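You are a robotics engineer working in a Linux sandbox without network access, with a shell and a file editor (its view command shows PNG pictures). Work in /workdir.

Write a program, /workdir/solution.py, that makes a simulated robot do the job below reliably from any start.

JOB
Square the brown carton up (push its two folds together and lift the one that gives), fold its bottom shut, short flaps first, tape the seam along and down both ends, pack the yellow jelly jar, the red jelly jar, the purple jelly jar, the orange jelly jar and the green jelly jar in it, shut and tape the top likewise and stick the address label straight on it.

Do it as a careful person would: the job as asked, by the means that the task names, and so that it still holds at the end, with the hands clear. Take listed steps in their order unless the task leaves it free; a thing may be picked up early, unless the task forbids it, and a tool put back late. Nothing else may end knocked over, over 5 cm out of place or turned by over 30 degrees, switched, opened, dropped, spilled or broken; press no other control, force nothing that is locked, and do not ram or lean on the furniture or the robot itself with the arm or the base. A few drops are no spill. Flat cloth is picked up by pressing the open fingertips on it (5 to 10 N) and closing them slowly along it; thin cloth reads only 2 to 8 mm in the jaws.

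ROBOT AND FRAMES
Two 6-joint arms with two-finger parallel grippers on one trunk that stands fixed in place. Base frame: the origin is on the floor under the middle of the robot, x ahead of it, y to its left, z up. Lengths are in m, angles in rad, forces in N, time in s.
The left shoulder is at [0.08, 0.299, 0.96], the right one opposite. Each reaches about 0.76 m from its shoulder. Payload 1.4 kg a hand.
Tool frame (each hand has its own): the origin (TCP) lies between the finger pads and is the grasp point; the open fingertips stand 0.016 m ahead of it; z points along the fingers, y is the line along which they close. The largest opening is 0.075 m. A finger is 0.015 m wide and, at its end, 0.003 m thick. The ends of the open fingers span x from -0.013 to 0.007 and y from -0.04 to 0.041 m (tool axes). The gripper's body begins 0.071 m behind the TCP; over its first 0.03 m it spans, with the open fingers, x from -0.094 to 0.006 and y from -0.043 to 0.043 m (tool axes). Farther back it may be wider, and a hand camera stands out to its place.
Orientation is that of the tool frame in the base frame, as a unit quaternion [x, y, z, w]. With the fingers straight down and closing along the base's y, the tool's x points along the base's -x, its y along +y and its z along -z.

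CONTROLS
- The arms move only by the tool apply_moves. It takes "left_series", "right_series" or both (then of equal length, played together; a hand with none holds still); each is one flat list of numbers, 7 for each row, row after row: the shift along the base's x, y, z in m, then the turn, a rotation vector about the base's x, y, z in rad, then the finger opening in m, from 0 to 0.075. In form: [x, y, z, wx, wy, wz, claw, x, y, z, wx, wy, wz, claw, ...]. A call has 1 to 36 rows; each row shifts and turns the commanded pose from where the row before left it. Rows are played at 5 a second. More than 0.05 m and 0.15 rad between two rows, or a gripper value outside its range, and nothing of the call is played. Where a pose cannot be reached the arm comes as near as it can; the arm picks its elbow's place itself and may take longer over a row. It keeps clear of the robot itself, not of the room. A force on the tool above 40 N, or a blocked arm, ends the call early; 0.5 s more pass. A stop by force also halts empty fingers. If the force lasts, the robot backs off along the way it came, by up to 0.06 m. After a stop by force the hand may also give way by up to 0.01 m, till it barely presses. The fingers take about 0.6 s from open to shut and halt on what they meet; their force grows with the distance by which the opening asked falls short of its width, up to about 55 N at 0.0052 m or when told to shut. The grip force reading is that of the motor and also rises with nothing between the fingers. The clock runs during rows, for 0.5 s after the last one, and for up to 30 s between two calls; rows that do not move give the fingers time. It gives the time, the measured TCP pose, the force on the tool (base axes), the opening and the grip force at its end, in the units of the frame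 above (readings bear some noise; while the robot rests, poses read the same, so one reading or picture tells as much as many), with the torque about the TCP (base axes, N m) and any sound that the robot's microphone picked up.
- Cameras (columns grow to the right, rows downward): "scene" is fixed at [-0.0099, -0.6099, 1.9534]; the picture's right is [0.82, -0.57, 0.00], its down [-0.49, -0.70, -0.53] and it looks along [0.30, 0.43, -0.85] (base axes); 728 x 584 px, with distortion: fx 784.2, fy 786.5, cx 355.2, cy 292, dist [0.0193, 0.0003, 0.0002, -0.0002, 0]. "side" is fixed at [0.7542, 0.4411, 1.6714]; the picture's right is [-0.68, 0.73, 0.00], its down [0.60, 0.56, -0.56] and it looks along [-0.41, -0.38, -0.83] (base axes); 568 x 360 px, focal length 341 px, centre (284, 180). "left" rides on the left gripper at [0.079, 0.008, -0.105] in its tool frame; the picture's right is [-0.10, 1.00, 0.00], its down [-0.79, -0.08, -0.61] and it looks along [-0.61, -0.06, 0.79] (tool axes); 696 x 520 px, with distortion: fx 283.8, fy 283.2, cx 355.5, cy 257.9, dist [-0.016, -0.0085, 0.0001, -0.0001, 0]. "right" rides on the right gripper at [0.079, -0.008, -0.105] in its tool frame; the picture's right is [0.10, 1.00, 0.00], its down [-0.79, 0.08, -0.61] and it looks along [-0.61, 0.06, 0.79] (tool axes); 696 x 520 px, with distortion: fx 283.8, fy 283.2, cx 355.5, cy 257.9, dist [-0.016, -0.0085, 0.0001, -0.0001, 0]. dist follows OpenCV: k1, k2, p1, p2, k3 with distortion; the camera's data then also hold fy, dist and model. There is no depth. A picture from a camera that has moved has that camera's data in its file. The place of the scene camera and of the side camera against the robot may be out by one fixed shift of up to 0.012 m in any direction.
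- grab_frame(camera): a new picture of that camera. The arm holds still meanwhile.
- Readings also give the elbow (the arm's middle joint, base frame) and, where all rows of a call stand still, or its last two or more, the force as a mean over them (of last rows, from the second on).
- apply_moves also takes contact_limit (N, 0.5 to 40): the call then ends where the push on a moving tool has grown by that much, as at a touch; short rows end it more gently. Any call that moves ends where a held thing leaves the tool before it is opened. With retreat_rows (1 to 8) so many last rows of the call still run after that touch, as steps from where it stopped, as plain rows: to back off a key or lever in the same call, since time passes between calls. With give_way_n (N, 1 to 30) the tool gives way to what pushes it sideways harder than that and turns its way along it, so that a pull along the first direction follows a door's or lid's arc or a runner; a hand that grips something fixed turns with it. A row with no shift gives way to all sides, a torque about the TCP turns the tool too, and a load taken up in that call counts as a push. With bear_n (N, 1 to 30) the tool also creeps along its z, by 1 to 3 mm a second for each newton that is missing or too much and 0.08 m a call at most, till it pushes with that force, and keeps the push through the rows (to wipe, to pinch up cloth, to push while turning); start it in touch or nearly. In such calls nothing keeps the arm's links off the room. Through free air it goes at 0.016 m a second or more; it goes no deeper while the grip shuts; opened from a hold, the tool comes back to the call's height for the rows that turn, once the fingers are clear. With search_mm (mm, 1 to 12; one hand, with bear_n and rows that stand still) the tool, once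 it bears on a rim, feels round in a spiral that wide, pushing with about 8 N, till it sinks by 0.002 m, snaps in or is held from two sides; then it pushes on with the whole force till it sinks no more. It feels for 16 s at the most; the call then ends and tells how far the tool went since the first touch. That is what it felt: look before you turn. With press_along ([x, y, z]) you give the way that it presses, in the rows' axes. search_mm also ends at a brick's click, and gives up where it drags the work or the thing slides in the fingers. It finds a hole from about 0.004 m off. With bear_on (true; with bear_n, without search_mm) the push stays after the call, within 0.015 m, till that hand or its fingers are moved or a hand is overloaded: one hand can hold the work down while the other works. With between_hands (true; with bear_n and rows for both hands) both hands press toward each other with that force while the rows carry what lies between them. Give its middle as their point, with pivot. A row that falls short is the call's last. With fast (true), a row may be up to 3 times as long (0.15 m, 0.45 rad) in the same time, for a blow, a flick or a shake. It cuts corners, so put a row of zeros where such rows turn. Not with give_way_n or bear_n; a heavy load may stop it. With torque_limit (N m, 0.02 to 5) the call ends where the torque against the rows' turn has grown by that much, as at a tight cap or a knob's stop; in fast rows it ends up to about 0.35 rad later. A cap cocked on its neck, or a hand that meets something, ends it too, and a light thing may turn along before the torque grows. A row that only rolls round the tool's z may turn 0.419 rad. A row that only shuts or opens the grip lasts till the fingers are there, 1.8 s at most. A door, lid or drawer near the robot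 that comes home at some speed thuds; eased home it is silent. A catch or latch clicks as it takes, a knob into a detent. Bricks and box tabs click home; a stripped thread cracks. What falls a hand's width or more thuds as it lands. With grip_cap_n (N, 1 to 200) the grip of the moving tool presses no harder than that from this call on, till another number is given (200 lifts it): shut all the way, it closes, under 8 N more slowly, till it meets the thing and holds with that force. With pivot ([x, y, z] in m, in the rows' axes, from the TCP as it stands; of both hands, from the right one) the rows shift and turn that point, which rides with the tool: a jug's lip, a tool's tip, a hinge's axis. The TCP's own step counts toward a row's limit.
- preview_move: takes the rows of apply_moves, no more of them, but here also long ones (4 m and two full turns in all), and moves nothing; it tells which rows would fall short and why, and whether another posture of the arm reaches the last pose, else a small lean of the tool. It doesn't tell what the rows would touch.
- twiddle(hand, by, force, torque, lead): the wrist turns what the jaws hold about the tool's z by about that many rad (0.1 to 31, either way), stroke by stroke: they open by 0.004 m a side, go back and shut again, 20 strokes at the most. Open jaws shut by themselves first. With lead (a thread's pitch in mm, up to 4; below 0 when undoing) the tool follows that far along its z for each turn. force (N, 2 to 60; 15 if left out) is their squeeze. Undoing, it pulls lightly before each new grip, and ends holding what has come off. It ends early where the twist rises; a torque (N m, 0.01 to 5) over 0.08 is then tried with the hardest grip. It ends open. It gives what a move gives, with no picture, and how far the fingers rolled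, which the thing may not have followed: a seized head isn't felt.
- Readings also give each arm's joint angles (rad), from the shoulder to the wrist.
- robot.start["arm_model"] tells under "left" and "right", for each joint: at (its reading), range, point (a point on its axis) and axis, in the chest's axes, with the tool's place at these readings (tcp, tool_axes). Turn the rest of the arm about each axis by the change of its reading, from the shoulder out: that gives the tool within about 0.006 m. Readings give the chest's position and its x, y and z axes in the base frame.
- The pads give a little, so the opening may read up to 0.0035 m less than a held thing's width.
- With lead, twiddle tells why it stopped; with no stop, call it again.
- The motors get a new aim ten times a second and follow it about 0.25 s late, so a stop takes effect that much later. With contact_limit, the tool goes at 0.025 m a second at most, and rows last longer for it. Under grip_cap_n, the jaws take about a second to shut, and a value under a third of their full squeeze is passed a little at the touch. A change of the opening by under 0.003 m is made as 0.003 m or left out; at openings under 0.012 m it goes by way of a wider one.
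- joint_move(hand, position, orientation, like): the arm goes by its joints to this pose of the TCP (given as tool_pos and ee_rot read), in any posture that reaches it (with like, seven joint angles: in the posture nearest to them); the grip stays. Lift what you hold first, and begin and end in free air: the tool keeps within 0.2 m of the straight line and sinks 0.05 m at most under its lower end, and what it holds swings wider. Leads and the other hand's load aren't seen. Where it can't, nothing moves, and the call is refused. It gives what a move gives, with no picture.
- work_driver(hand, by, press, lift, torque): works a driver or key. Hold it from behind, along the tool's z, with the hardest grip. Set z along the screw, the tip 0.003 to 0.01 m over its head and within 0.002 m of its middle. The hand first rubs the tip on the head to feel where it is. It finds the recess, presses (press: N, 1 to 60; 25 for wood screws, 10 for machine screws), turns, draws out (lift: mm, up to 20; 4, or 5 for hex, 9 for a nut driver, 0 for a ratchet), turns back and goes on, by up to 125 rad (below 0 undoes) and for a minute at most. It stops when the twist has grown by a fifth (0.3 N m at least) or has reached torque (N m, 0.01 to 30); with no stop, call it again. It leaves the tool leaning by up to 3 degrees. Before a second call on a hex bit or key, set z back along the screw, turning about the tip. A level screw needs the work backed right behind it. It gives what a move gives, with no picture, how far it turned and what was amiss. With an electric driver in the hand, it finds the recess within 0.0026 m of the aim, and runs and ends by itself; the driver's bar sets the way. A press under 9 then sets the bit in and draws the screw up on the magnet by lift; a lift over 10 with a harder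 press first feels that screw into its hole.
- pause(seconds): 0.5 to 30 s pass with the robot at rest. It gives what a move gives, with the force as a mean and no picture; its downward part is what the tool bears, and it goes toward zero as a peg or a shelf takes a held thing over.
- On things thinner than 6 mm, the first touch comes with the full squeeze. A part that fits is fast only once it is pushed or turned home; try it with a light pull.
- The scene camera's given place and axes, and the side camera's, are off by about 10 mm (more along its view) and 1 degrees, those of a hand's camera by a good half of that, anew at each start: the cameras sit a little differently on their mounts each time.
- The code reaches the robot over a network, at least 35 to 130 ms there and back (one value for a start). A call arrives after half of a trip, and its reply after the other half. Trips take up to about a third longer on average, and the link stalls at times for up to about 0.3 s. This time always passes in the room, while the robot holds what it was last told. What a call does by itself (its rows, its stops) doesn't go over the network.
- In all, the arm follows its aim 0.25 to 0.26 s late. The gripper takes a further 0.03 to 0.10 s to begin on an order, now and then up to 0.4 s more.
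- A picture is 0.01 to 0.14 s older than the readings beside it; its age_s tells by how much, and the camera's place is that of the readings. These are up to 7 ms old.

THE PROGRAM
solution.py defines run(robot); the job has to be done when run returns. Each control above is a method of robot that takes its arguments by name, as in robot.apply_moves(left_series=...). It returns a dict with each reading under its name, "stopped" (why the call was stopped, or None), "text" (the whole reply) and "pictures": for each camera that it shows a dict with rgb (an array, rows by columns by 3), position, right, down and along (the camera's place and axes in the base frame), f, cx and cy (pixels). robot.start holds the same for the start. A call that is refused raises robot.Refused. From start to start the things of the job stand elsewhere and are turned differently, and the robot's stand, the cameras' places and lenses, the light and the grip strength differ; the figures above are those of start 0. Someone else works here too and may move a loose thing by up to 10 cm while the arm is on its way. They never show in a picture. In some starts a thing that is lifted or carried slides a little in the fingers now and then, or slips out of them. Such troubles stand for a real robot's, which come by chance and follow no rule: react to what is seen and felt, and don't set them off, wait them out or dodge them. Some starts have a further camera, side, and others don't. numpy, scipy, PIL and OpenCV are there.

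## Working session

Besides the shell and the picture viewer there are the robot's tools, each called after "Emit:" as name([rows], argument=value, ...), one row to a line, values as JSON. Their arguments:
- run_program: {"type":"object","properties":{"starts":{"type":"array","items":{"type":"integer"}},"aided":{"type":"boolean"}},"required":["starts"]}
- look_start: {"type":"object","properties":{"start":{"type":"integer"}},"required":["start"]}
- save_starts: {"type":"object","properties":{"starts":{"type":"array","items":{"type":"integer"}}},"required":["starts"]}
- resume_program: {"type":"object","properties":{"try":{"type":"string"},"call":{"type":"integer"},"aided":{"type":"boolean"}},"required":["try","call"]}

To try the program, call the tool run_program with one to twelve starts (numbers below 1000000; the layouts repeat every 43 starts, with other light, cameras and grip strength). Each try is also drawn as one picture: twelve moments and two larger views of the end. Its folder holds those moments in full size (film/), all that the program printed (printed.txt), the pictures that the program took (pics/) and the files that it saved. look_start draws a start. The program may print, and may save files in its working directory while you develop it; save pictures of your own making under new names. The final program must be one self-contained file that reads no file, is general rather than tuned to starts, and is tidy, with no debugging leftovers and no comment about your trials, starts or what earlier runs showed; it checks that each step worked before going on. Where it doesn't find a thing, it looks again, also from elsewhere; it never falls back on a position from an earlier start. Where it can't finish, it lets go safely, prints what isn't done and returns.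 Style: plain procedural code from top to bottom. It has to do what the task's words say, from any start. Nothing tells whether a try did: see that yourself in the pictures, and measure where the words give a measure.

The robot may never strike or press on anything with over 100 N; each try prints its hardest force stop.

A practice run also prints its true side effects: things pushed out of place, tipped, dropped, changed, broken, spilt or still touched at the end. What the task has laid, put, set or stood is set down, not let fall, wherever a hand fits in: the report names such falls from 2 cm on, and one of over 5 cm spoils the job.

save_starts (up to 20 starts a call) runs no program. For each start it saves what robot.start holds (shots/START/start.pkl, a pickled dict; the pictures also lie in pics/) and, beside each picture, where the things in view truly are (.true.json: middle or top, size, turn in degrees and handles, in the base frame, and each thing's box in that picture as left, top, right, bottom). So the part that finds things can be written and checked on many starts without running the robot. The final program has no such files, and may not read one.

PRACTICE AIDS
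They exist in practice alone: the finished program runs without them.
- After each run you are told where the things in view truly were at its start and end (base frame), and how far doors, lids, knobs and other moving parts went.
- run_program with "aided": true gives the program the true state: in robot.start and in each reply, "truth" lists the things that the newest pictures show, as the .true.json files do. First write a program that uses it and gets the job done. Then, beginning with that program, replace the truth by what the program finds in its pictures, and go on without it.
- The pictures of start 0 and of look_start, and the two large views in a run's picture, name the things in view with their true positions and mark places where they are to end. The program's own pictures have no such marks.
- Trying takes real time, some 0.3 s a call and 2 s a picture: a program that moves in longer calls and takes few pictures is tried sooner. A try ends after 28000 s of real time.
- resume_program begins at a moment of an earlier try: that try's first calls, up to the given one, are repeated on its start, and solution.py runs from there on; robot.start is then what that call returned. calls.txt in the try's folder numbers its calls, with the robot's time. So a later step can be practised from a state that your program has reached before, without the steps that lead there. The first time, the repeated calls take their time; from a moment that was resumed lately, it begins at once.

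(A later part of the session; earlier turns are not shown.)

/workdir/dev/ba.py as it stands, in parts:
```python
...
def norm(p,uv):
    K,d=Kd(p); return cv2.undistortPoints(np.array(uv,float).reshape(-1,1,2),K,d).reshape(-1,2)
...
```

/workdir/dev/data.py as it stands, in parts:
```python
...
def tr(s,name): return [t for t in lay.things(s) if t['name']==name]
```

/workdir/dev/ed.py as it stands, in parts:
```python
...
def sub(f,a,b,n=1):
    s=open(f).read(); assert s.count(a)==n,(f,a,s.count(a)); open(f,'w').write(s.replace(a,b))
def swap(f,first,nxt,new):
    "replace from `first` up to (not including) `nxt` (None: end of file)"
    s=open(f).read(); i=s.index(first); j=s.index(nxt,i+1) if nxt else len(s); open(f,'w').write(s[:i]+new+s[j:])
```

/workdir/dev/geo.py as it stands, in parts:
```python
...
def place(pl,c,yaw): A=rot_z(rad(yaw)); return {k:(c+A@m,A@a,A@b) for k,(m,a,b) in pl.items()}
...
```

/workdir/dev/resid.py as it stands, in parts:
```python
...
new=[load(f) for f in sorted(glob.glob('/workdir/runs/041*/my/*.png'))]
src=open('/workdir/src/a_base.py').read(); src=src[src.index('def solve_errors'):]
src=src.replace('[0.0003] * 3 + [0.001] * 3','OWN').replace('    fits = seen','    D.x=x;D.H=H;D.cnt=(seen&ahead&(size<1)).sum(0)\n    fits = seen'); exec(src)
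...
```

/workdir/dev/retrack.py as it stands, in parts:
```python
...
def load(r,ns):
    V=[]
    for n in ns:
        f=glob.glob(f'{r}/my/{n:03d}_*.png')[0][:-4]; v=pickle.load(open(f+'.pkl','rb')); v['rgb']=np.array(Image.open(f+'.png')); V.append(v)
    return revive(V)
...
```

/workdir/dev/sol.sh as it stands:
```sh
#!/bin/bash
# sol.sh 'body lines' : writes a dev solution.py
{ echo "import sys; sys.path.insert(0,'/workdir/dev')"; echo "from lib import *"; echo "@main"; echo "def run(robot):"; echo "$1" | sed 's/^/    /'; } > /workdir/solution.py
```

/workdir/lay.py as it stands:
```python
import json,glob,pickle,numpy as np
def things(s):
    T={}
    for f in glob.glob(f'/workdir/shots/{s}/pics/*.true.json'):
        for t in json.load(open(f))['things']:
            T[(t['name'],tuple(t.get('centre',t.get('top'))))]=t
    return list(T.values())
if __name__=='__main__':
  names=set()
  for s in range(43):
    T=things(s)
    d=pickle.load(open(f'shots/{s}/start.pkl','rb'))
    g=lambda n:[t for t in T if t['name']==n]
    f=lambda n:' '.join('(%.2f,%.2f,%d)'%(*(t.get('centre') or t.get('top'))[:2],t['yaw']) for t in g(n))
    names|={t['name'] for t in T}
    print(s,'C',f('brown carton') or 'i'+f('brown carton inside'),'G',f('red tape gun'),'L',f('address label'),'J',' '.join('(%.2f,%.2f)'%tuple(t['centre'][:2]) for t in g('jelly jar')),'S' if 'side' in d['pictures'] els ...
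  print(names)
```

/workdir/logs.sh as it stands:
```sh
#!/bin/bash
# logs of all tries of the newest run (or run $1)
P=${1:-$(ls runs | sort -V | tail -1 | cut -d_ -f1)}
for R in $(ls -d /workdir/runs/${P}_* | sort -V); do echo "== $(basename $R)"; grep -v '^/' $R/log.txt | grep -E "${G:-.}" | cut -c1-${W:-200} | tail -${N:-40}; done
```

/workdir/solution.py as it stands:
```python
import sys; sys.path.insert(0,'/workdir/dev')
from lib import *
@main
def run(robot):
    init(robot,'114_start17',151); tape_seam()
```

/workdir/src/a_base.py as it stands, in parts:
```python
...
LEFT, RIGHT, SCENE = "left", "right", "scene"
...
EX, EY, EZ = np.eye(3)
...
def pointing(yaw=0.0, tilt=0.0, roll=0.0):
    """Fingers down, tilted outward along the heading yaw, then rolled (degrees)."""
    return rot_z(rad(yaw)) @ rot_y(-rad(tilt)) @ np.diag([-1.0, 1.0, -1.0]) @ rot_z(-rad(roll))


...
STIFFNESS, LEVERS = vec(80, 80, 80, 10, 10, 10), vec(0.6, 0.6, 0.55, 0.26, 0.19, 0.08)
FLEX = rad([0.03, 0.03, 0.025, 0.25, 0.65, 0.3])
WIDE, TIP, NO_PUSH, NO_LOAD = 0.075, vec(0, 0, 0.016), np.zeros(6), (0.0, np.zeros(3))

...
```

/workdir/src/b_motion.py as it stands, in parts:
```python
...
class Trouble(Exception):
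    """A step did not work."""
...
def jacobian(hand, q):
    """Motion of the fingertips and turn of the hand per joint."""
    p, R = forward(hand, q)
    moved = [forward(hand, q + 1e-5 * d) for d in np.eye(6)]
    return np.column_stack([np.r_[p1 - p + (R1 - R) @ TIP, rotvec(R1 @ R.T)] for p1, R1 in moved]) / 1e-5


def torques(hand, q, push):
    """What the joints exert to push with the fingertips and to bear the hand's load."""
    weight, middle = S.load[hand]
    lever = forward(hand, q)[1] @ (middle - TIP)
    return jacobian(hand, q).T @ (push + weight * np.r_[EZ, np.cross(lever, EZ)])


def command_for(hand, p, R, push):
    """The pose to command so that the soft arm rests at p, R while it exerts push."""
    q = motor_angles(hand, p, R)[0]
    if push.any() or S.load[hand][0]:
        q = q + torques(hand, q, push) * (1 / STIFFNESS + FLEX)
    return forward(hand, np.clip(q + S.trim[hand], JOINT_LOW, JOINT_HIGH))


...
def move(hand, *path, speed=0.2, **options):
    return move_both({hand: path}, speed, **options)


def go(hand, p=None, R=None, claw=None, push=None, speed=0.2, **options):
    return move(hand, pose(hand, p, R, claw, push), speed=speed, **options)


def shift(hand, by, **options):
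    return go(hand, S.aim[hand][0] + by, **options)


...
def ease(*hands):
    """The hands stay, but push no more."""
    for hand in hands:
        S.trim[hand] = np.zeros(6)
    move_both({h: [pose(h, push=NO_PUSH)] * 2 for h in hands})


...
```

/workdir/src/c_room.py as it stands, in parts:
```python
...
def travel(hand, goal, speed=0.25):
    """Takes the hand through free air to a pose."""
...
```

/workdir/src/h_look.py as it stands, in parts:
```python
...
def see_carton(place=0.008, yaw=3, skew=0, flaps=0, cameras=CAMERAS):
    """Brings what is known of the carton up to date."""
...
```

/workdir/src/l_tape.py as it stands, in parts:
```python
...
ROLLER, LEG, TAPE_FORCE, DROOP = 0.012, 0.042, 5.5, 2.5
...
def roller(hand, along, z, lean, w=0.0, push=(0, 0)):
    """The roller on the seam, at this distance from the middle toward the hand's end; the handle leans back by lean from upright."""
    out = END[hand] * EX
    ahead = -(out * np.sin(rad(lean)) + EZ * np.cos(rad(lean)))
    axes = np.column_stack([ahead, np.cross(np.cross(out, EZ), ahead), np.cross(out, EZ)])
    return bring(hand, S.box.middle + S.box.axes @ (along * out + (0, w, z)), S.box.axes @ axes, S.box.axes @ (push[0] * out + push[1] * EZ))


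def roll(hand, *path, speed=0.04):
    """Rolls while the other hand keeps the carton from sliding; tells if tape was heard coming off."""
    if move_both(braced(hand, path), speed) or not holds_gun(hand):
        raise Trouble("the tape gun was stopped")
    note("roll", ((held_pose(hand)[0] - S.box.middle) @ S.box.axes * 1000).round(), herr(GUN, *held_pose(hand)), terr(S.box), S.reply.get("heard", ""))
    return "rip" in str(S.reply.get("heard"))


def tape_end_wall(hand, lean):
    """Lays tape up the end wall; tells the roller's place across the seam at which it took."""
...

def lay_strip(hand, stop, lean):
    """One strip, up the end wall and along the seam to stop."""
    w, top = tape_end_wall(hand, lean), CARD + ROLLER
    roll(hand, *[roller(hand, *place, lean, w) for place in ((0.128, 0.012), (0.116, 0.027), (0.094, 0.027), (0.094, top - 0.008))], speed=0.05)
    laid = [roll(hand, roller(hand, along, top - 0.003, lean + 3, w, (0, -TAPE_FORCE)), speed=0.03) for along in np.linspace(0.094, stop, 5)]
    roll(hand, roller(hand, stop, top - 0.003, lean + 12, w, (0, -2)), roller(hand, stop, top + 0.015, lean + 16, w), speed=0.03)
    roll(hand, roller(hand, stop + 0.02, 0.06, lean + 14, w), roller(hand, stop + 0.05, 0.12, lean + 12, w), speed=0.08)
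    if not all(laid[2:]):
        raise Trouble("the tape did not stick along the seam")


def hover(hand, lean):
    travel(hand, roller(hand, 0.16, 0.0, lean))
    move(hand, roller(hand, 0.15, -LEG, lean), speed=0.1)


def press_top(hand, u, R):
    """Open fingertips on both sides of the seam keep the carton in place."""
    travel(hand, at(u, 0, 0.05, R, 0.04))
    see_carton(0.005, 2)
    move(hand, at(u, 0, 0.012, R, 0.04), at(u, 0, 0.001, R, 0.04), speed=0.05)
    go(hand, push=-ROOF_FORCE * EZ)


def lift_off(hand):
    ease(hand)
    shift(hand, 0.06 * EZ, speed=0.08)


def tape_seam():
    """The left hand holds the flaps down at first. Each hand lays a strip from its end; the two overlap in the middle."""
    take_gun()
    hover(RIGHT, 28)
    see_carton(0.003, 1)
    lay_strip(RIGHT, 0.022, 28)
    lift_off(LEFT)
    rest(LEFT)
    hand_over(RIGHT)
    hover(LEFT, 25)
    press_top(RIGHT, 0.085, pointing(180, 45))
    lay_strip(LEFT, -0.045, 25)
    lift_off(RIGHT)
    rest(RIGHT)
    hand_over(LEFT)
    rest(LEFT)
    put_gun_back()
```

```bash
cd /workdir && cat src/f_find.py && cat dev/layouts.py dev/dry.py
```

```text
# ---------------------------------------------------------------- finding the things

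TABLE_LOW, TABLE_HIGH = (0.2, -0.8), (0.8, 0.72)
# hue, its tolerance, least and most saturation, least and most brightness
COLOURS = {"yellow": (48, 9, 0.5, 1.2, 0.35, 1.2), "red": (-2, 15, 0.3, 1.2, 0.15, 1.2), "purple": (-62, 48, 0.15, 1.2, 0.08, 0.75),
           "orange": (25, 8, 0.48, 1.2, 0.4, 1.2), "green": (95, 30, 0.2, 1.2, 0.15, 1.2), "brown": (37, 20, 0.14, 0.65, 0.3, 1.2),
           "white": (0, 400, -1, 0.17, 0.55, 1.2), "dark": (0, 400, -1, 1.2, -1, 0.42)}


def colour_map(view, name):
    hue, tolerance, pale, vivid, dim, bright = COLOURS[name]
    h, s, v = cv2.split(cv2.cvtColor(view["smooth"] / 255, cv2.COLOR_RGB2HSV))
    margins = [(tolerance - abs((h - hue + 180) % 360 - 180)) / 4, (s - pale) / 0.1, (vivid - s) / 0.1, (v - dim) / 0.1, (bright - v) / 0.1]
    return np.clip(0.5 + np.min(margins, axis=0), 0, 1)


def colour_layer(views, points, name):
    """How many of the views that show each point give it that colour, as a share."""
    total, count = 0, 0.3
    for view in views:
        pixels, shown = project(view, points)
        total, count = total + shown * sample(colour_map(view, name), pixels), count + shown
    return total / count


def weighted(points, total):
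    return np.column_stack([points[:, :2], np.full(len(points), total / len(points))])


def patch(x0, x1, y0, y1):
    return grid((x0 + 0.001, y0 + 0.001), (x1, y1), 0, 0.002).reshape(-1, 3)


def ring(x, y, inner, outer):
    points = patch(-outer, outer, -outer, outer)
    distance = np.linalg.norm(points, axis=1)
    return points[(distance >= inner) & (distance <= outer)] + (x, y, 0)


def window(near, z):
    return grid(*((TABLE_LOW, TABLE_HIGH) if near is None else (near[:2] - 0.3, near[:2] + 0.3)), z, 0.002)


# The tape gun's frame: origin in the roller's middle, x away from the handle, y toward the roll, z along the roller.
# A jar's origin is in its foot; the label's is in its middle, with x toward the feeder's back.
GUN, LABEL, JARS = "tape gun", "address label", ("yellow", "red", "purple", "orange", "green")
ROLL, HANDLE = vec(-0.102, 0.0596, 0), (vec(-0.226, 0.0335, 0), np.eye(3), vec(0.063, 0.009, 0.0145))
JAR_RADIUS, JAR_HEIGHT, LABEL_HALF = 0.025, 0.065, vec(0.057, 0.038, 0)


def kind(height, edges, boxes, layer, patterns, yaws, spread, nudges=()):
    """How a thing lies on the table, its edges and body, and the colours that it shows from above at the layer's height."""
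    return SimpleNamespace(height=height, edges=edges, boxes=boxes, layer=layer, patterns=patterns, yaws=yaws, spread=spread, nudges=nudges)


FEEDER_RIM = np.vstack([patch(-0.025, 0.075, 0.042, 0.056), patch(-0.025, 0.075, -0.056, -0.042), patch(0.062, 0.078, -0.042, 0.042)])
KINDS = {name: kind(0, [circle(EZ * JAR_HEIGHT, 0.0234), circle(EZ * 0.0525, 0.0234)], drum(EZ * JAR_HEIGHT / 2, 0.024, JAR_HEIGHT / 2), 0.062,
                    {name: [weighted(ring(0, 0, 0, 0.023), 1), weighted(ring(0, 0, 0.028, 0.038), -0.7)]}, [0], (0.005, 0.005, 0.001, 0.01))
         for name in JARS}
KINDS[GUN] = kind(0.029, [circle(ROLL + s * 0.025 * EZ, r, n) for s in (-1, 1) for r, n in ((0.053, 36), (0.0366, 24))]
                  + [circle(s * 0.025 * EZ, 0.011, 12) for s in (-1, 1)] + [box_edges([HANDLE], 3)],
                  [HANDLE] + drum(ROLL, 0.053, 0.025) + drum(0 * EZ, 0.011, 0.025), 0.05,
                  {"red": [weighted(ring(*ROLL[:2], 0, 0.034), 0.5), weighted(ring(*ROLL[:2], 0.04, 0.05), -0.4),
                           weighted(patch(-0.28, -0.17, 0.024, 0.042), 0.5), weighted(patch(-0.28, -0.17, -0.001, 0.011), -0.2),
                           weighted(patch(-0.28, -0.17, 0.055, 0.067), -0.2)]}, np.arange(-60, 61, 2), (0.01, 0.01, 0.002, 3),
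                  [(ROLL - rot_z(rad(a)) @ ROLL, a) for a in (-8, -4, 4, 8)])
KINDS[LABEL] = kind(0.075, [box_edges([(0 * EZ, np.eye(3), LABEL_HALF)])], [(vec(0.026, 0, -0.039), np.eye(3), vec(0.059, 0.06, 0.036))], 0.075,
                    {"white": [weighted(patch(-0.055, 0.055, -0.036, 0.036), 0.6), weighted(FEEDER_RIM, -0.3)], "dark": [weighted(FEEDER_RIM, 0.4)]},
                    np.arange(-70, 71, 2), (0.01, 0.01, 0.002, 3), [(0.006 * d, 0) for d in (EX, -EX, EY, -EY)])


def thing(name, p, R):
    return SimpleNamespace(p=p, R=R, boxes=boxes_at(p, R, KINDS[name].boxes))


def thing_outline(name, p, R):
    points, ways, boxes = outline_at(p, R, KINDS[name].edges, KINDS[name].boxes)
    return points, ways, boxes + (S.box.boxes if S.box and S.box.skew > 10 else [])


def find_thing(views, name, near=None):
    """The thing where it stands on the table, or None."""
    sort = KINDS[name]
    points = window(near, S.table + sort.layer)
    layers = [colour_layer(views, points, colour) for colour in sort.patterns]
    others = [box for other, known in S.things.items() if other != name and near is None for box in known.boxes]
    vacant = gaps(np.dstack([points[..., :2], points[..., 2] * 0 + S.table + 0.03, points[..., 2] * 0]), others) > 0.008
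    pattern = [np.vstack(rows) for rows in sort.patterns.values()]
    peaks = best_matches([layer * vacant * (points[..., 0] < BACK + 0.05) for layer in layers], points, pattern, sort.yaws, 5)

    def fit(p, yaw, rough):
        x, score = fit_edges(views, lambda v: thing_outline(name, v[:3], rot_z(rad(v[3]))), [*p[:2], S.table + sort.height, yaw], sort.spread)
        return score + 0.5 * min(rough - 0.4, 0), x[:3], x[3], rough

    _, p, yaw, rough = best = max((fit(peak[:2], *peak[2:]) for peak in peaks), key=lambda f: f[0])
    score, p, yaw, _ = max([best] + [fit(p + rot_z(rad(yaw)) @ by, yaw + a, rough) for by, a in sort.nudges], key=lambda f: f[0])
    note(name, round(score, 2), round(rough, 2))
    return thing(name, p, rot_z(rad(yaw))) if score > 0.45 else None


def carton_outline(box):
    return *box_edges(box.boxes), box.boxes


def numbers(box):
    return vec(*box.middle[:2], box.table, box.yaw, box.skew, *box.flaps)


def remade(box, x):
    return carton(*x[:5], x[5:], box.stance, box.under)


def fit_carton(views, box, spread):
    x, score = fit_edges(views, lambda v: carton_outline(remade(box, v)), numbers(box), spread)
    return remade(box, x), score


def find_flat_carton(views, table, table_spread):
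    edges, _, boxes = carton_outline(carton(0, 0, 0, 0, 2, [0] * 4, LYING, 0))
    lines = edges[~hidden(edges, EZ, boxes)]
    pattern = [np.vstack([weighted(lines, 1), weighted(np.vstack([lines + 0.009 * c for c in CORNERS[::2]]), -1)]),
               weighted(patch(-0.185, 0.185, -0.125, 0.125), 0.6)]
    points = window(None, table + 0.009)
    top = consensus(views, points, [v["smooth"] for v in views])
    slope = np.linalg.norm([ndimage.gaussian_filter(top, (0.8, 0.8, 0), order=o) for o in ((1, 0, 0), (0, 1, 0))], axis=(0, 3))
    layers = [ndimage.gaussian_filter(slope ** 2 / (slope ** 2 + 4), 0.8), colour_layer(views, points, "brown")]
    fits = [fit_carton(views, carton(x, y, table, yaw, 2, [0] * 4, LYING, 0), [0.01, 0.01, table_spread, 2] + [0.1] * 5)
            for x, y, yaw, _ in best_matches(layers, points, pattern, np.arange(-150, -29, 1.5), 3)]
    box, score = max(fits, key=lambda fit: fit[1])
    note("flat", round(score, 2))
    return box if score > 0.45 else None


def place_scene_camera(view):
    """Learns the fixed camera's errors from the edges of the things that the hands' cameras have found."""
    parts = [carton_outline(S.box)] + [thing_outline(name, t.p, t.R) for name, t in S.things.items()]
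    points, ways, boxes = np.vstack([p[0] for p in parts]), np.vstack([p[1] for p in parts]), [b for p in parts for b in p[2]]
    shown = ~hidden(points, view["place"], boxes)
    points, ways, middle = points[shown] - view["place"], ways[shown], S.box.middle - view["place"]

    def seen_as(x):
        """x: the camera's shift, then its turn beyond that which keeps it on the carton."""
        Q = turn(x[3:] - np.cross(middle, x[:3]) / (middle @ middle))
        return view["place"] + (points - x[:3]) @ Q, ways @ Q, [], Q

    trials = [np.r_[0, 0, 0, view["axes"] @ (a, b, 0)] for a in np.arange(-0.04, 0.041, 0.005) for b in np.arange(-0.04, 0.041, 0.005)]
    trials.sort(key=lambda x: -agreement([view], seen_as(x)[:3], 3))
    x, score = max((fit_edges([view], lambda v: seen_as(v)[:3], x, [0.02] * 6, (5, 4, 3, 3, 2, 2, 1.5, 1.2)) for x in trials[:6]), key=lambda fit: fit[1])
    S.errors[SCENE] = np.r_[x[:3], rotvec(seen_as(x)[3])]
    note("scene", round(score, 2), S.errors[SCENE])


def shrunk(view, by):
    smooth, free = (cv2.resize(a.astype(np.float32), None, fx=1 / by, fy=1 / by, interpolation=cv2.INTER_AREA) for a in (view["smooth"], view["free"]))
    return dict(view, smooth=smooth, free=free > 0.99, f=view["f"] / by, fy=view.get("fy", view["f"]) / by,
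                cx=(view["cx"] + 0.5) / by - 0.5, cy=(view["cy"] + 0.5) / by - 0.5)


def follow_carton(views, box, place, yaw, skew, flaps):
    """The carton that the pictures show near the expected one, given how far each of its measures may be off."""
    spread = vec(place, place, 0.0015 if box.stance[2, 2] < 0.5 else 0.0002, yaw, skew, *np.broadcast_to(flaps, 4)) + 1e-4
    rough = [shrunk(v, 3) if v["hand"] in HANDS else v for v in views]

    def worth(x, pictures, tolerance):
        return agreement(pictures, carton_outline(remade(box, x)), tolerance) - 0.002 * (((x - numbers(box)) / spread) ** 2).sum()

    def fit(x, pictures, scales):
        return fit_edges(pictures, lambda v: carton_outline(remade(box, v)), x, np.minimum(spread, [0.01, 0.01, 1, 3, 4, 5, 5, 5, 5]), scales)[0]

    def with_best_flaps(x, pictures):
        for k in 5 + np.flatnonzero(spread[5:] > 2):
            trials = [np.r_[x[:k], a, x[k + 1:]] for a in numbers(box)[k] + np.arange(-2.5 * spread[k], 2.5 * spread[k], 3) if a < 109]
            x = max([x] + trials, key=lambda t: worth(t, pictures, 1.5))
        return x

    starts = numbers(box) + spread * np.random.default_rng(0).normal(size=(int(20 + 6000 * place), 9)) * vec(1, 1, 0, 1, 1, 0, 0, 0, 0)
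    starts = sorted([numbers(box), *starts], key=lambda x: -worth(x, rough, 4))[:8]
    starts = sorted((fit(x, rough, (4, 3, 2, 1.5)) for x in starts), key=lambda x: -worth(x, rough, 1.5))[:3]
    fits = [fit(fit(with_best_flaps(x, rough), rough, (2, 1.5)), views, (3, 2, 1.5, 1.2)) for x in starts]
    x = max(fits, key=lambda t: worth(t, views, 1.5))
    return remade(box, x), agreement(views, carton_outline(remade(box, x)))
import sys; sys.path.insert(0,'/workdir/dev')
from data import *
TAB=0.734
def layout(s):
    g=lambda n:tr(s,n)
    c=(g('brown carton') or g('brown carton inside'))[0]; b=carton(0,0,TAB,c['yaw'],2,[0]*4,LYING,0); o=vec(*c['centre'][:2])-b.boxes[6][0][:2]
    b=carton(*o,TAB,c['yaw'],2,[0]*4,LYING,0)
    t=g('red tape gun')[0]; G=rot_z(rad(t['yaw'])); gun=(vec(*t['centre'][:2],TAB+0.03)-G@vec(-0.131,0.04,0),G)
    l=g('address label')[0]; return b,gun,l,[vec(*j['centre'][:2],TAB) for j in g('jelly jar')]
if __name__=='__main__':
    ims=[]; k=260
    P=lambda p:(int((0.62-p[1])*k),int((0.78-p[0])*k))
    def rect(im,m,A,h,col):
        cv2.polylines(im,[cv2.convexHull(np.array([P(m+A@(c*h)) for c in CORNERS]))],True,col,1)
    names={}
    for s in range(43):
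        im=np.full((int(0.56*k),int(1.24*k),3),255,np.uint8)
        try: b,gun,l,J=layout(s)
        except Exception as e: print(s,repr(e)); continue
        for bx in b.boxes: rect(im,*bx,(150,100,30))
        for bx in boxes_at(*gun,gun_shape(GUN_DIMS)[1]): rect(im,*bx,(255,0,0))
        for j in J: cv2.circle(im,P(j),6,(0,150,0),-1)
        for t in lay.things(s):
            n=t['name']
            if 'carton' in n or 'jar' in n or 'gun' in n or 'size' not in t: continue
            names.setdefault(n,[]).append(t['size']); rect(im,vec(*(t.get('centre') or t['top'])),rot_z(rad(t['yaw'])),vec(*t['size'])/2,(0,0,255) if 'label' in n else (120,120,120))
        rect(im,vec(0.425,0.02,0),rot_z(rad(-126)),vec(0.11,0.075,0),(255,0,255))
        cv2.putText(im,str(s),(2,12),0,0.45,(0,0,0)); im[-1]=0; im[:,-1]=0; ims.append(im)
    pack(ims,1620); print({n:(len(v),np.max(v,0)) for n,v in names.items()})
"dry run of solution.py on a kinematic stand-in: catches reach problems and typos"
import sys,os,pickle,glob,shutil,re
os.makedirs('/tmp/dry/my',exist_ok=True); os.chdir('/tmp/dry'); [os.remove(f) for f in glob.glob('*.*')]
sys.path.insert(0,'/workdir/dev'); import lib; from lib import *
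class Fake:
    class Refused(Exception): pass
    def __init__(s,n):
        s.start=pickle.load(open(f'/workdir/shots/{n}/start.pkl','rb')); s.r=dict(s.start); s.t=0; s.pics=s.start['pictures']; s.r.pop('pictures'); s.r['truth']=[]; s.r['stopped']=None; s.r['heard']='rip snap'
    def sync(s):
        for h in HANDS:
            p,R=S.command[h]; q=inverse(h,p,R)[0]
            if S.aim[h][3].any() or S.load[h][0]: q=q-torques(h,q,S.aim[h][3])/STIFFNESS
            k=SIDE[h]; p,R=forward(h,q)
            s.r[h+'_joint angles']=[-k*q[0],q[1],0,q[2],q[3],k*q[4]+np.pi/2,-k*q[5]]; s.r[h+'_tool_pos']=p.tolist(); s.r[h+'_ee_rot']=Rotation.from_matrix(R).as_quat().tolist(); s.r[h+'_opening']=S.aim[h][2]; S.joints[h]=q
        S.reply=s.r
    def apply_moves(s,**k): s.r['time_s']+=0.5+max(len(v) for n,v in k.items() if 'series' in n)/35; return s.r
    def joint_move(s,**k): return s.r
    def pause(s,**k): return s.r
    def grab_frame(s,camera): return {**s.r,'pictures':{camera:s.pics[camera]}}
F=Fake(os.environ.get("START",17)); _p=lib._play; W={}
def _play(rows,**k):
    fn=[f.function for f in inspect.stack(0)[2:] if f.function not in('move','move_both','go','shift','settle','play')][0]
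    for h,v in rows.items():
        for i in list(range(0,len(v),3))+[len(v)-1]:
            o=rows[OTHER[h]][i] if OTHER[h] in rows else S.aim[OTHER[h]]; g=pose_balls(h,v[i])
            m=W.setdefault((fn,h[0]),[9]*4)
            for j,x in enumerate((reserve(h,*v[i][:2]),gaps(g,ROBOT_BOXES).min(),gaps(g,[],pose_balls(OTHER[h],o)).min(),gaps(g,thing_boxes()).min())): m[j]=min(m[j],x)
    r=_p(rows,**k); F.sync(); return r
lib._play=_play; _i=lib.init
def init(*a,**k): _i(*a,**k); F.sync()
lib.init=init
lib._call=lambda name,**a: getattr(F,name)(**a)
lib.call=lib._call; lib.snap=lambda:None
lib.follow_carton=lambda v,b,*a:(b,0.7+b.skew*1e-3); _pin=lib.pin_lip; lib.pin_lip=lambda *a:_pin(*a) or True
lib.see_carton=lambda *a,**k:None; lib.holds=lambda *a:True; lib.see_thing=lambda *a,**k:0.0; lib.see_held=lambda *a,**k:None
def report(): return ' '.join(f"{f}.{h}[{'r%.2f '%m[0]*int(m[0]<0.15)}{'R%.0f '%(m[1]*1e3)*int(m[1]<0)}{'O%.0f '%(m[2]*1e3)*int(m[2]<0)}{'B%.0f'%(m[3]*1e3)*int(m[3]<0.003)}]" for (f,h),m in W.items() if m[0]<0.15 or min(m[1:3])<0 or m[3]<0.003)
if __name__=='__main__':
    g={}; exec(open(sys.argv[1] if len(sys.argv)>1 else '/workdir/solution.py').read(),g); g['run'](F)
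    t=open('log.txt').read() if os.path.exists('log.txt') else ''
    print(t if os.environ.get('V') else '\n'.join([l for l in t.split('\n') if '!' in l or 'FAIL' in l or l[:3]=='end'][-6:])); print(report())
```

```bash
cd /workdir && python3 - <<'E'
import sys; sys.path.insert(0,'dev')
from ed import *
sub('src/b_motion.py','''        q = q + torques(hand, q, push) * (1 / STIFFNESS + FLEX)
''','''        give = torques(hand, q, push) * (1 / STIFFNESS + FLEX)
        q = q + give / max(1, np.linalg.norm(jacobian(hand, q)[:3] @ give) / MOST_GIVE)
''')
sub('src/a_base.py','''WIDE, TIP,''','''MOST_GIVE = 0.095
WIDE, TIP,''')
swap('src/l_tape.py','def lay_strip(','def hover(','''def run_along(hand, w, lean, *places):
    """Presses tape on the seam up to each of the places; tells for each if tape came off."""
    return [roll(hand, roller(hand, along, TOP - 0.003, lean + 3, w, (0, -TAPE_FORCE)), speed=0.03) for along in places]


def begin_strip(hand, lean):
    """Up the end wall, over the edge and onto the seam; tells the roller's place across it."""
    w = tape_end_wall(hand, lean)
    roll(hand, *[roller(hand, *place, lean, w) for place in ((0.128, 0.012), (0.116, 0.027), (0.094, 0.027), (0.094, TOP - 0.008))], speed=0.05)
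    run_along(hand, w, lean, 0.094, 0.076)
    return w


def end_strip(hand, lean, w, stop):
    """Along the seam to stop; lifting the gun back then cuts the tape."""
    laid = run_along(hand, w, lean, *np.linspace(0.076, stop, 4)[1:])
    roll(hand, roller(hand, stop, TOP - 0.003, lean + 12, w, (0, -2)), roller(hand, stop, TOP + 0.015, lean + 16, w), speed=0.03)
    roll(hand, roller(hand, stop + 0.02, 0.06, lean + 14, w), roller(hand, stop + 0.05, 0.12, lean + 12, w), speed=0.08)
    if not all(laid):
        raise Trouble("the tape did not stick along the seam")


''')
sub('src/l_tape.py','''END = {''','''TOP, HOLDING_FORCE, STEADYING = CARD + ROLLER, 11, pointing(180, 40)
END = {''')
swap('src/l_tape.py','def press_top(','def lift_off(','''def steady(u):
    """The right hand's open fingertips, on both sides of the seam, keep the carton in place."""
    move(RIGHT, at(u, 0, 0.014, STEADYING, 0.04), at(u, 0, 0.001, STEADYING, 0.04), speed=0.06)
    go(RIGHT, push=-HOLDING_FORCE * EZ)


''')
sub('src/l_tape.py','''    lay_strip(RIGHT, 0.022, 28)
''','''    end_strip(RIGHT, 28, begin_strip(RIGHT, 28), 0.022)
''')
sub('src/l_tape.py','''    press_top(RIGHT, 0.085, pointing(180, 45))
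    lay_strip(LEFT, -0.045, 25)
''','''    travel(RIGHT, at(0.025, 0, 0.05, STEADYING, 0.04))
    see_carton(0.005, 2)
    steady(0.025)
    w = begin_strip(LEFT, 25)
    ease(RIGHT)
    shift(RIGHT, 0.014 * EZ)
    steady(0.088)
    end_strip(LEFT, 25, w, -0.04)
''')
E
cat dev/ed.py | head -20; dev/sol.sh "init(robot,'115_start17',193)
travel(RIGHT, at(0.025, 0, 0.05, STEADYING, 0.04)); see_carton(0.005, 2); steady(0.025); w = begin_strip(LEFT, 25); ease(RIGHT); shift(RIGHT, 0.014 * EZ); steady(0.088); end_strip(LEFT, 25, w, -0.04)
lift_off(RIGHT); rest(RIGHT); hand_over(LEFT); rest(LEFT); put_gun_back(); rest(RIGHT); see_carton(); see_thing(GUN,RIGHT)"; sed -n 190,200p runs/115_start17/calls.txt; python3 - <<'E'
import pickle
f=open('/workdir/runs/115_start17/replies.pkl','rb')
try:
    while 1:
        n,c,r,w=pickle.load(f)
        if 180<n<200: print(n,w,end='; ')
except EOFError: pass
E
python3 dev/dry.py
```

```text
import os; os.chdir('/workdir')
def sub(f,a,b,n=1):
    s=open(f).read(); assert s.count(a)==n,(f,a,s.count(a)); open(f,'w').write(s.replace(a,b))
def swap(f,first,nxt,new):
    "replace from `first` up to (not including) `nxt` (None: end of file)"
    s=open(f).read(); i=s.index(first); j=s.index(nxt,i+1) if nxt else len(s); open(f,'w').write(s[:i]+new+s[j:])
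190 344.9 s apply_moves
191 346.3 s apply_moves
192 353.4 s apply_moves
193 354.6 s apply_moves
194 358.9 s apply_moves
195 359.0 s grab_frame
196 359.5 s grab_frame
197 360.0 s grab_frame
198 363.9 s apply_moves
199 365.8 s apply_moves
200 366.8 s apply_moves
181 ease; 182 lift_off; 183 travel; 185 travel; 186 travel; 187 hand_over; 188 settle; 189 close; 190 hand_over; 191 hand_over; 192 travel; 193 hover; 194 travel; 198 press_top; 199 press_top; end 193 74
hand_over.r[O-17 ] close.r[O-17 ] hand_over.l[O-17 ]
```

Emit:
resume_program(try="runs/115_start17", call=193, aided=true)

```text
start 17: the program ran to its end; ended at 452 s after 51 calls; force stops 0; side effects: none; picture: runs/116_start17/film.png
truly, at the start (base frame, m): brown carton middle [0.445, 0.085, 0.742], turned -90.0 degrees; jelly jar middle [0.331, 0.439, 0.772], turned 65.0 degrees; brown carton inside top [0.4, 0.085, 0.818], turned -90.0 degrees; jelly jar middle [0.409, 0.342, 0.772], turned -115.0 degrees; jelly jar middle [0.426, 0.441, 0.772], turned -154.0 degrees; jelly jar middle [0.51, -0.43, 0.772], turned -110.0 degrees; jelly jar middle [0.369, -0.496, 0.772], turned 27.0 degrees; address label middle [0.54, 0.305, 0.815], turned -90.0 degrees; red tape gun middle [0.489, -0.303, 0.769], turned 5.0 degrees; parcel twine middle [0.61, -0.49, 0.778], turned -90.0 degrees; brown carton right bottom flap middle [0.36, -0.1, 0.744], turned to -0.0 degrees (shut 90.0, open 0.0); gift tag box middle [0.57, 0.535, 0.755], turned -82.0 degrees; brown carton right wall middle [0.445, -0.1, 0.744], turned to 2.0 degrees (shut 90.0, open 0.0); brown carton back bottom flap middle [0.356, -0.065, 0.751], turned to 0.0 degrees (shut 90.0, open 0.0); brown carton back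 wall middle [0.445, -0.065, 0.751], turned to 178.0 degrees (shut 90.0, open 0.0); label feeder middle [0.566, 0.305, 0.777], turned -90.0 degrees
truly, at the end (base frame, m): brown carton middle [0.364, 0.065, 0.866], turned -124.0 degrees; jelly jar middle [0.331, 0.439, 0.772], turned 65.0 degrees; brown carton inside top [0.428, 0.023, 0.911], turned -124.0 degrees; jelly jar middle [0.409, 0.342, 0.772], turned -115.0 degrees; jelly jar middle [0.426, 0.441, 0.772], turned -154.0 degrees; jelly jar middle [0.51, -0.43, 0.772], turned -110.0 degrees; jelly jar middle [0.369, -0.496, 0.772], turned 27.0 degrees; address label middle [0.54, 0.305, 0.815], turned -90.0 degrees; brown carton front bottom flap middle [0.396, 0.044, 0.917], turned to 90.3 degrees (shut 90.0, open 0.0); brown carton right wall middle [0.366, -0.071, 0.866], turned to 89.0 degrees (shut 90.0, open 0.0); brown carton left bottom flap middle [0.468, 0.083, 0.913], turned to 90.0 degrees (shut 90.0, open 0.0); brown carton right bottom flap middle [0.387, -0.04, 0.913], turned to 90.0 degrees (shut 90.0, open 0.0); brown carton left wall middle [0.49, 0.115, 0.866], turned to 89.0 degrees (shut 90.0, open 0.0); brown carton front top flap middle [0.365, 0.065, 0.778], turned to 0.5 degrees (shut 90.0, open 0.0); brown carton right top flap middle [0.366, -0.071, 0.782], turned to 0.6 degrees (shut 90.0, open 0.0); brown carton back bottom flap middle [0.459, -0.001, 0.917], turned to 90.3 degrees (shut 90.0, open 0.0)
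truly, parts that move: brown carton right bottom flap turns from 90 (shut) to 0 (open) degrees: -0 at the start, -0 to 90 on the way, 90 at the end; brown carton right wall turns from 90 (shut) to 0 (open) degrees: 2 at the start, 2 to 89.1 on the way, 89 at the end; brown carton back bottom flap turns from 90 (shut) to 0 (open) degrees: 0 at the start, 0 to 90.3 on the way, 90.3 at the end; brown carton back wall turns from 90 (shut) to 0 (open) degrees: 178 at the start, 90.9 to 178 on the way, 91 at the end; brown carton left bottom flap turns from 90 (shut) to 0 (open) degrees: 90 at the start, 90 to 90 on the way, 90 at the end; brown carton front bottom flap turns from 90 (shut) to 0 (open) degrees: 90.3 at the start, 90.3 to 90.3 on the way, 90.3 at the end; brown carton left wall turns from 90 (shut) to 0 (open) degrees: 89.1 at the start, 89 to 89.1 on the way, 89 at the end; brown carton left top flap turns from 90 (shut) to 0 (open) degrees: -0.5 at the start, -0.5 to -0.5 on the way, -0.5 at the end
```

```bash
cd /workdir && ./logs.sh
```

```text
== 116_start17
197: see 0.71 (0.435,0.031) t-0 y-121 s87 [90 90 93 90] | err[4 1 2] y0.8 s-2 t90 bb90 fb90 lb90 rb90 rw89
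206: roll [-128. 2. -40.] h[2 -2 5]r[4 -4 -8] err[4 1 2] y0.8 s-2 t90
207: roll [-128. 1. -31.] h[1 -1 5]r[1 -5 -6] err[4 1 2] y0.8 s-2 t90 rip
208: roll [-127. 2. -4.] h[2 -3 6]r[4 -5 -7] err[4 1 2] y0.8 s-2 t90 rip
209: roll [-95. 1. 15.] h[2 -1 5]r[3 -4 -8] err[4 1 2] y0.8 s-2 t90
210: roll [-96. 0. 15.] h[2 -2 6]r[4 -3 -8] err[4 1 2] y0.8 s-2 t90 rip
211: roll [-88. 3. 15.] h[2 -1 6]r[1 -4 -8] err[4 1 2] y0.8 s-2 t90 rip
216: roll [-48. 5. 15.] h[2 -2 6]r[3 -2 -6] err[4 1 2] y0.8 s-2 t90 rip
217: roll [-7. 5. 15.] h[2 -2 6]r[2 -1 -8] err[4 1 2] y0.8 s-2 t90 rip
218: roll [32. 4. 15.] h[1 -2 5]r[2 -3 -6] err[4 1 2] y0.8 s-2 t90 rip
219: roll [43. -2. 31.] h[2 -3 5]r[2 -3 -7] err[4 1 2] y0.8 s-2 t90 rip
220: roll [ -6. -0. 126.] h[1 -1 6]r[2 -3 -8] err[4 1 2] y0.8 s-2 t90 snap
242: see 0.59 (0.437,0.037) t-0 y-122 s87 [90 90 93 90] | err[-1 0 2] y0.5 s-2 t90 bb90 fb90 lb90 rb90 rw89
244: tape gun 0.78 0.83
244: thing tape gun
end 244 447
```

```bash
cd /workdir && cat z.sh | head -20; ls runs/116_start17/my; ./z.sh 1.3 '116_start17/my/240_left.png:150,60,560,330' '116_start17/my/241_right.png:150,60,560,330'
```

```text
#!/bin/bash
# z.sh scale file:l,t,r,b ...   (files in newest run's my/, or run/file)
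R=$(ls -d /workdir/runs/* | sort -V | tail -1); python3 - $R "$@" <<'P'
import sys,glob
from PIL import Image,ImageDraw
R=sys.argv[1]; sc=float(sys.argv[2]); ims=[]
for a in sys.argv[3:]:
    f,_,b=a.partition(':')
    fs=sorted(glob.glob('/workdir/runs/'+f.split('/')[0]+'*/my/'+f.split('/')[1]+'*.png') if '/' in f else glob.glob(R+'/my/'+f+'*.png'))
    for f in fs:
        im=Image.open(f)
        if b: im=im.crop(tuple(map(int,b.split(','))))
        im=im.resize((int(im.width*sc),int(im.height*sc)),Image.LANCZOS); ImageDraw.Draw(im).text((2,2),f.split('/')[-1],fill='yellow'); ims.append(im)
x=y=h=0; pos=[]
for im in ims:
    if x and x+im.width>1500: x=0; y+=h; h=0
    pos.append((x,y)); x+=im.width; h=max(h,im.height)
o=Image.new('RGB',(max(p[0]+i.width for p,i in zip(pos,ims)),y+h))
for p,im in zip(pos,ims): o.paste(im,p)
o.save('/workdir/v/m.png')
195_left.pkl
195_left.png
196_right.pkl
196_right.png
197_scene.pkl
197_scene.png
197_track.pkl
240_left.pkl
240_left.png
241_right.pkl
241_right.png
242_scene.pkl
242_scene.png
242_track.pkl
243_right.pkl
243_right.png
244_scene.pkl
244_scene.pngTraceback (most recent call last):
  File "<stdin>", line 15, in <module>
ValueError: max() iterable argument is empty
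```

View /workdir/v/m.png

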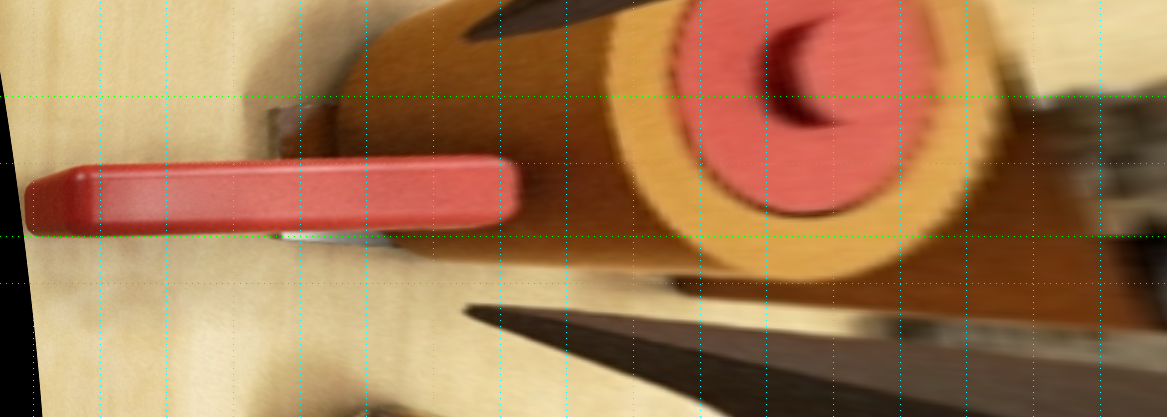

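```bash
cd /workdir && ./z.sh 1.0 '240:150,40,600,330' '241:100,40,550,330' '242:260,120,560,410'
```

```text
(no output)
```

View /workdir/v/m.png

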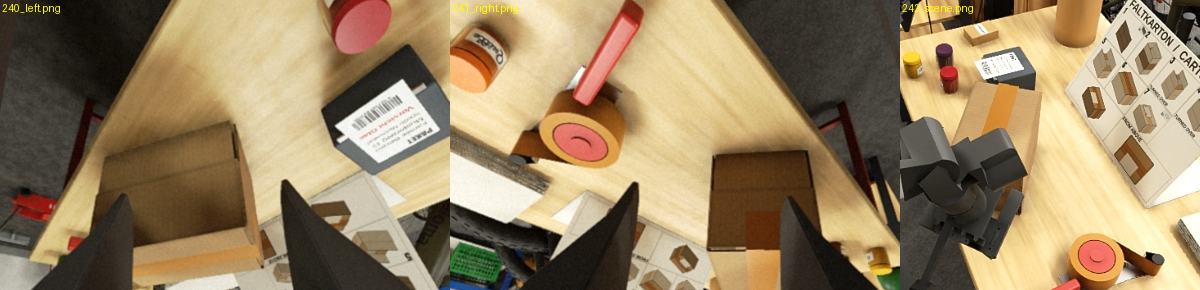

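```bash
cd /workdir && grep -n -A9 "^def sqgrip\|^def squeeze" dev/lib0.py | cut -c1-200; tail -n +4 runs/097*/solution.py | cut -c1-200 | head -12;  tail -n +4 runs/100*/solution.py | cut -c1-200; tail -n +4 runs/101*/solution.py | cut -c1-200; python3 - <<'E'
import sys; sys.path.insert(0,'dev')
from data import *
print(tr(17,'jelly jar')[0], tr(17,'address label')[0],tr(17,'label feeder')[0],tr(17,'brown carton inside')[0])
E
cat dev/data.py | head -30
```

```text
def run(robot):
    init(robot,'096',205); D.quiet=False; S.trim={h:np.zeros(6) for h in HANDS}
    move_both({h:[pose(h,S.aim[h][0]+vec(-0.02,SIDE[h]*0.03,0.08),rot_y(-0.4)@S.aim[h][1])] for h in HANDS})
    move_both({L:swing(L,pose(L,vec(0.36,0.28,1.02),pointing(-40,35,0),0.075)),R_:swing(R_,pose(R_,vec(0.33,-0.27,1.0),pointing(40,50,60),0.05))})
    A=rot_z(rad(-81+2.1+90)); c=t2m((0.425,-0.008,0.895))
    G=pointing(30,90,90); a0=22; R=A@rot_y(rad(a0))@G; p=c+A@vec(-0.108,-0.015,0)
    move(R_,*swing(R_,pose(R_,p-R[:,2]*0.045,R,0.05))); go(R_,p,speed=0.08); settle(R_); grab(R_)
    move(R_,pose(R_,p+vec(0,0,0.005),claw=0.0),pose(R_,p+vec(0,0,0.015),claw=0.0),speed=0.03); grab('side')
    B=rot_z(rad(-36)); goal=vec(0.44,0.03,T)+B@vec(0.077,-0.015,0.159)
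    path=[pose(R_,vec(x,-0.04,T+z),rot_z(rad(yaw))@rot_y(rad(a))@G) for a,x,z,yaw in ((30,0.36,0.23,5),(45,0.40,0.25,-8),(70,0.44,0.24,-22))]
    move(R_,*path,pose(R_,goal+EZ*0.04,B@rot_y(rad(90))@G),speed=0.1); grab('side')
    go(R_,goal+EZ*0.015); settle(R_); go(R_,goal-EZ*0.002,speed=0.03); move(R_,*[pose(R_,claw=0.03)]*3); shift(R_,-S.aim[R_][1][:,2]*0.05,speed=0.08)
    t=truth('address label'); log('   label',t and (t[0]['centre'],t[0]['yaw'],t[0]['tilt'],t[0]['foot_top_z']))
@main
def run(robot):
    init(robot,'099',206); D.quiet=False; S.table=T; retruth()
    d=azv(-13); R=pointing(-13,68,90); end=cf(-0.02,0.055,0.004)
    def at(a,up=0): return pose(L,end+EZ*up-d*0.1*np.cos(rad(a))+EZ*0.1*np.sin(rad(a))-R@TIP,R,0.0)
    shift(L,EZ*0.12); travel(L,at(34,0.03)); settle(L); grab(L); tl()
    move(L,at(34),at(25),speed=0.04); grab(L); tl()
    move(L,at(15),at(6),speed=0.04); settle(L); grab(L); tl(); grab('side')
    go(L,claw=0.012); move(L,pose(L),pose(L)); grab(L); tl()
    shift(L,-d*0.03+EZ*0.005,speed=0.03); grab(L); tl()
    shift(L,-d*0.03+EZ*0.04,speed=0.03); grab(L); tl(); grab('side')
    t=truth('address label'); log('   label',t and (t[0]['centre'],t[0]['yaw'],t[0]['tilt'],t[0]['foot_top_z']))
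@main
def run(robot):
    init(robot,'100',215); D.quiet=False; S.table=T
    S.box.middle=S.c
    d=azv(-13); end=cf(-0.02,0.055,0.006); R=pointing(50,35,0)
    def at(s,up=0,f=0): return pose(R_,end-d*s+EZ*up-R@TIP,R,0.0,-EZ*f)
    travel(R_,at(0.02,0.04)); settle(R_); move(R_,at(0.02),at(0.02,0,6),speed=0.04); tl()
    move(R_,at(0.05,0,6),at(0.05,0,12),speed=0.04); tl(); grab(L)
    go(L,claw=0.012); move(L,pose(L),pose(L)); tl()
    for i in range(4): shift(L,-d*0.012,speed=0.03); tl()
    grab(L); shift(L,-d*0.03+EZ*0.03,speed=0.03); grab(L); tl(); grab('side')
    move(R_,at(0.05,0,5),at(0.108,0,5),speed=0.04); tl(); grab(L); move(R_,at(0.108,0.05)); tl(); grab(L); grab(R_)
{'name': 'jelly jar', 'centre': [0.331, 0.439, 0.772], 'size': [0.05, 0.05, 0.065], 'yaw': 65.0, 'tilt': 0, 'foot_top_z': [0.74, 0.805], 'box': [283, 210, 328, 270]} {'name': 'address label', 'centre': [0.54, 0.305, 0.815], 'size': [0.076, 0.114, 0.0], 'yaw': -90.0, 'tilt': 0, 'foot_top_z': [0.814, 0.816], 'box': [281, 381, 287, 390]} {'name': 'label feeder', 'centre': [0.566, 0.305, 0.777], 'size': [0.12, 0.118, 0.075], 'yaw': -90.0, 'tilt': 0, 'foot_top_z': [0.74, 0.815], 'box': [281, 323, 307, 396]} {'name': 'brown carton inside', 'top': [0.4, 0.085, 0.818], 'size': [0.208, 0.138], 'yaw': -90.0}
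import sys; sys.path.insert(0,'/workdir/dev'); sys.path.insert(0,'/workdir')
from ortho import *
import lay
def surveys():
    out={}
    for r in sorted(glob.glob('/workdir/runs/*_start*')):
        try: k=open(r+'/log.txt').readline().split()
        except: continue
        if len(k)==2 and len(k[1])==8 and os.path.exists(f'/workdir/cache/{k[1]}.pkl'): out[int(r.split('start')[1])]=f'/workdir/cache/{k[1]}.pkl'
    return out
def use(s):
    S.errors,S.doubt,S.points,S.views=pickle.load(open(surveys()[s],'rb')); return revive(S.views)

def overlay(v,outline,scale=1.0,margin=25,color=(0,255,0),crop=True):
    keep,px,nm,st=across_edges(v,outline,2)
    if len(keep)<3: return None
    lo=np.maximum(px.min(0)-margin,0).astype(int) if crop else np.zeros(2,int); hi=(px.max(0)+margin).astype(int) if crop else (9999,9999)
    im=cv2.resize(v['rgb'][lo[1]:hi[1],lo[0]:hi[0]],None,fx=scale,fy=scale,interpolation=cv2.INTER_CUBIC)
    for p,n,s in zip((px-lo+0.5)*scale-0.5,nm,st.max(1)):
        t=n[::-1]*(1,-1)*3; cv2.line(im,tuple(((p-t)*16).astype(int)),tuple(((p+t)*16).astype(int)),color if s>5 else (255,0,255),1,cv2.LINE_AA,4)
    return im
def pack(ims,W=1500):
    x=y=h=0; pos=[]; ims=[i for i in ims if i is not None]
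    for im in ims:
        if x and x+im.shape[1]>W: x=0; y+=h; h=0
        pos.append((x,y)); x+=im.shape[1]; h=max(h,im.shape[0])
    o=np.zeros((y+h,max(p[0]+i.shape[1] for p,i in zip(pos,ims)),3),np.uint8)
    for (x,y),im in zip(pos,ims): o[y:y+im.shape[0],x:x+im.shape[1]]=im if im.ndim==3 else im[...,None]
    Image.fromarray(o).save('/workdir/v/m.png')
def tr(s,name): return [t for t in lay.things(s) if t['name']==name]
```

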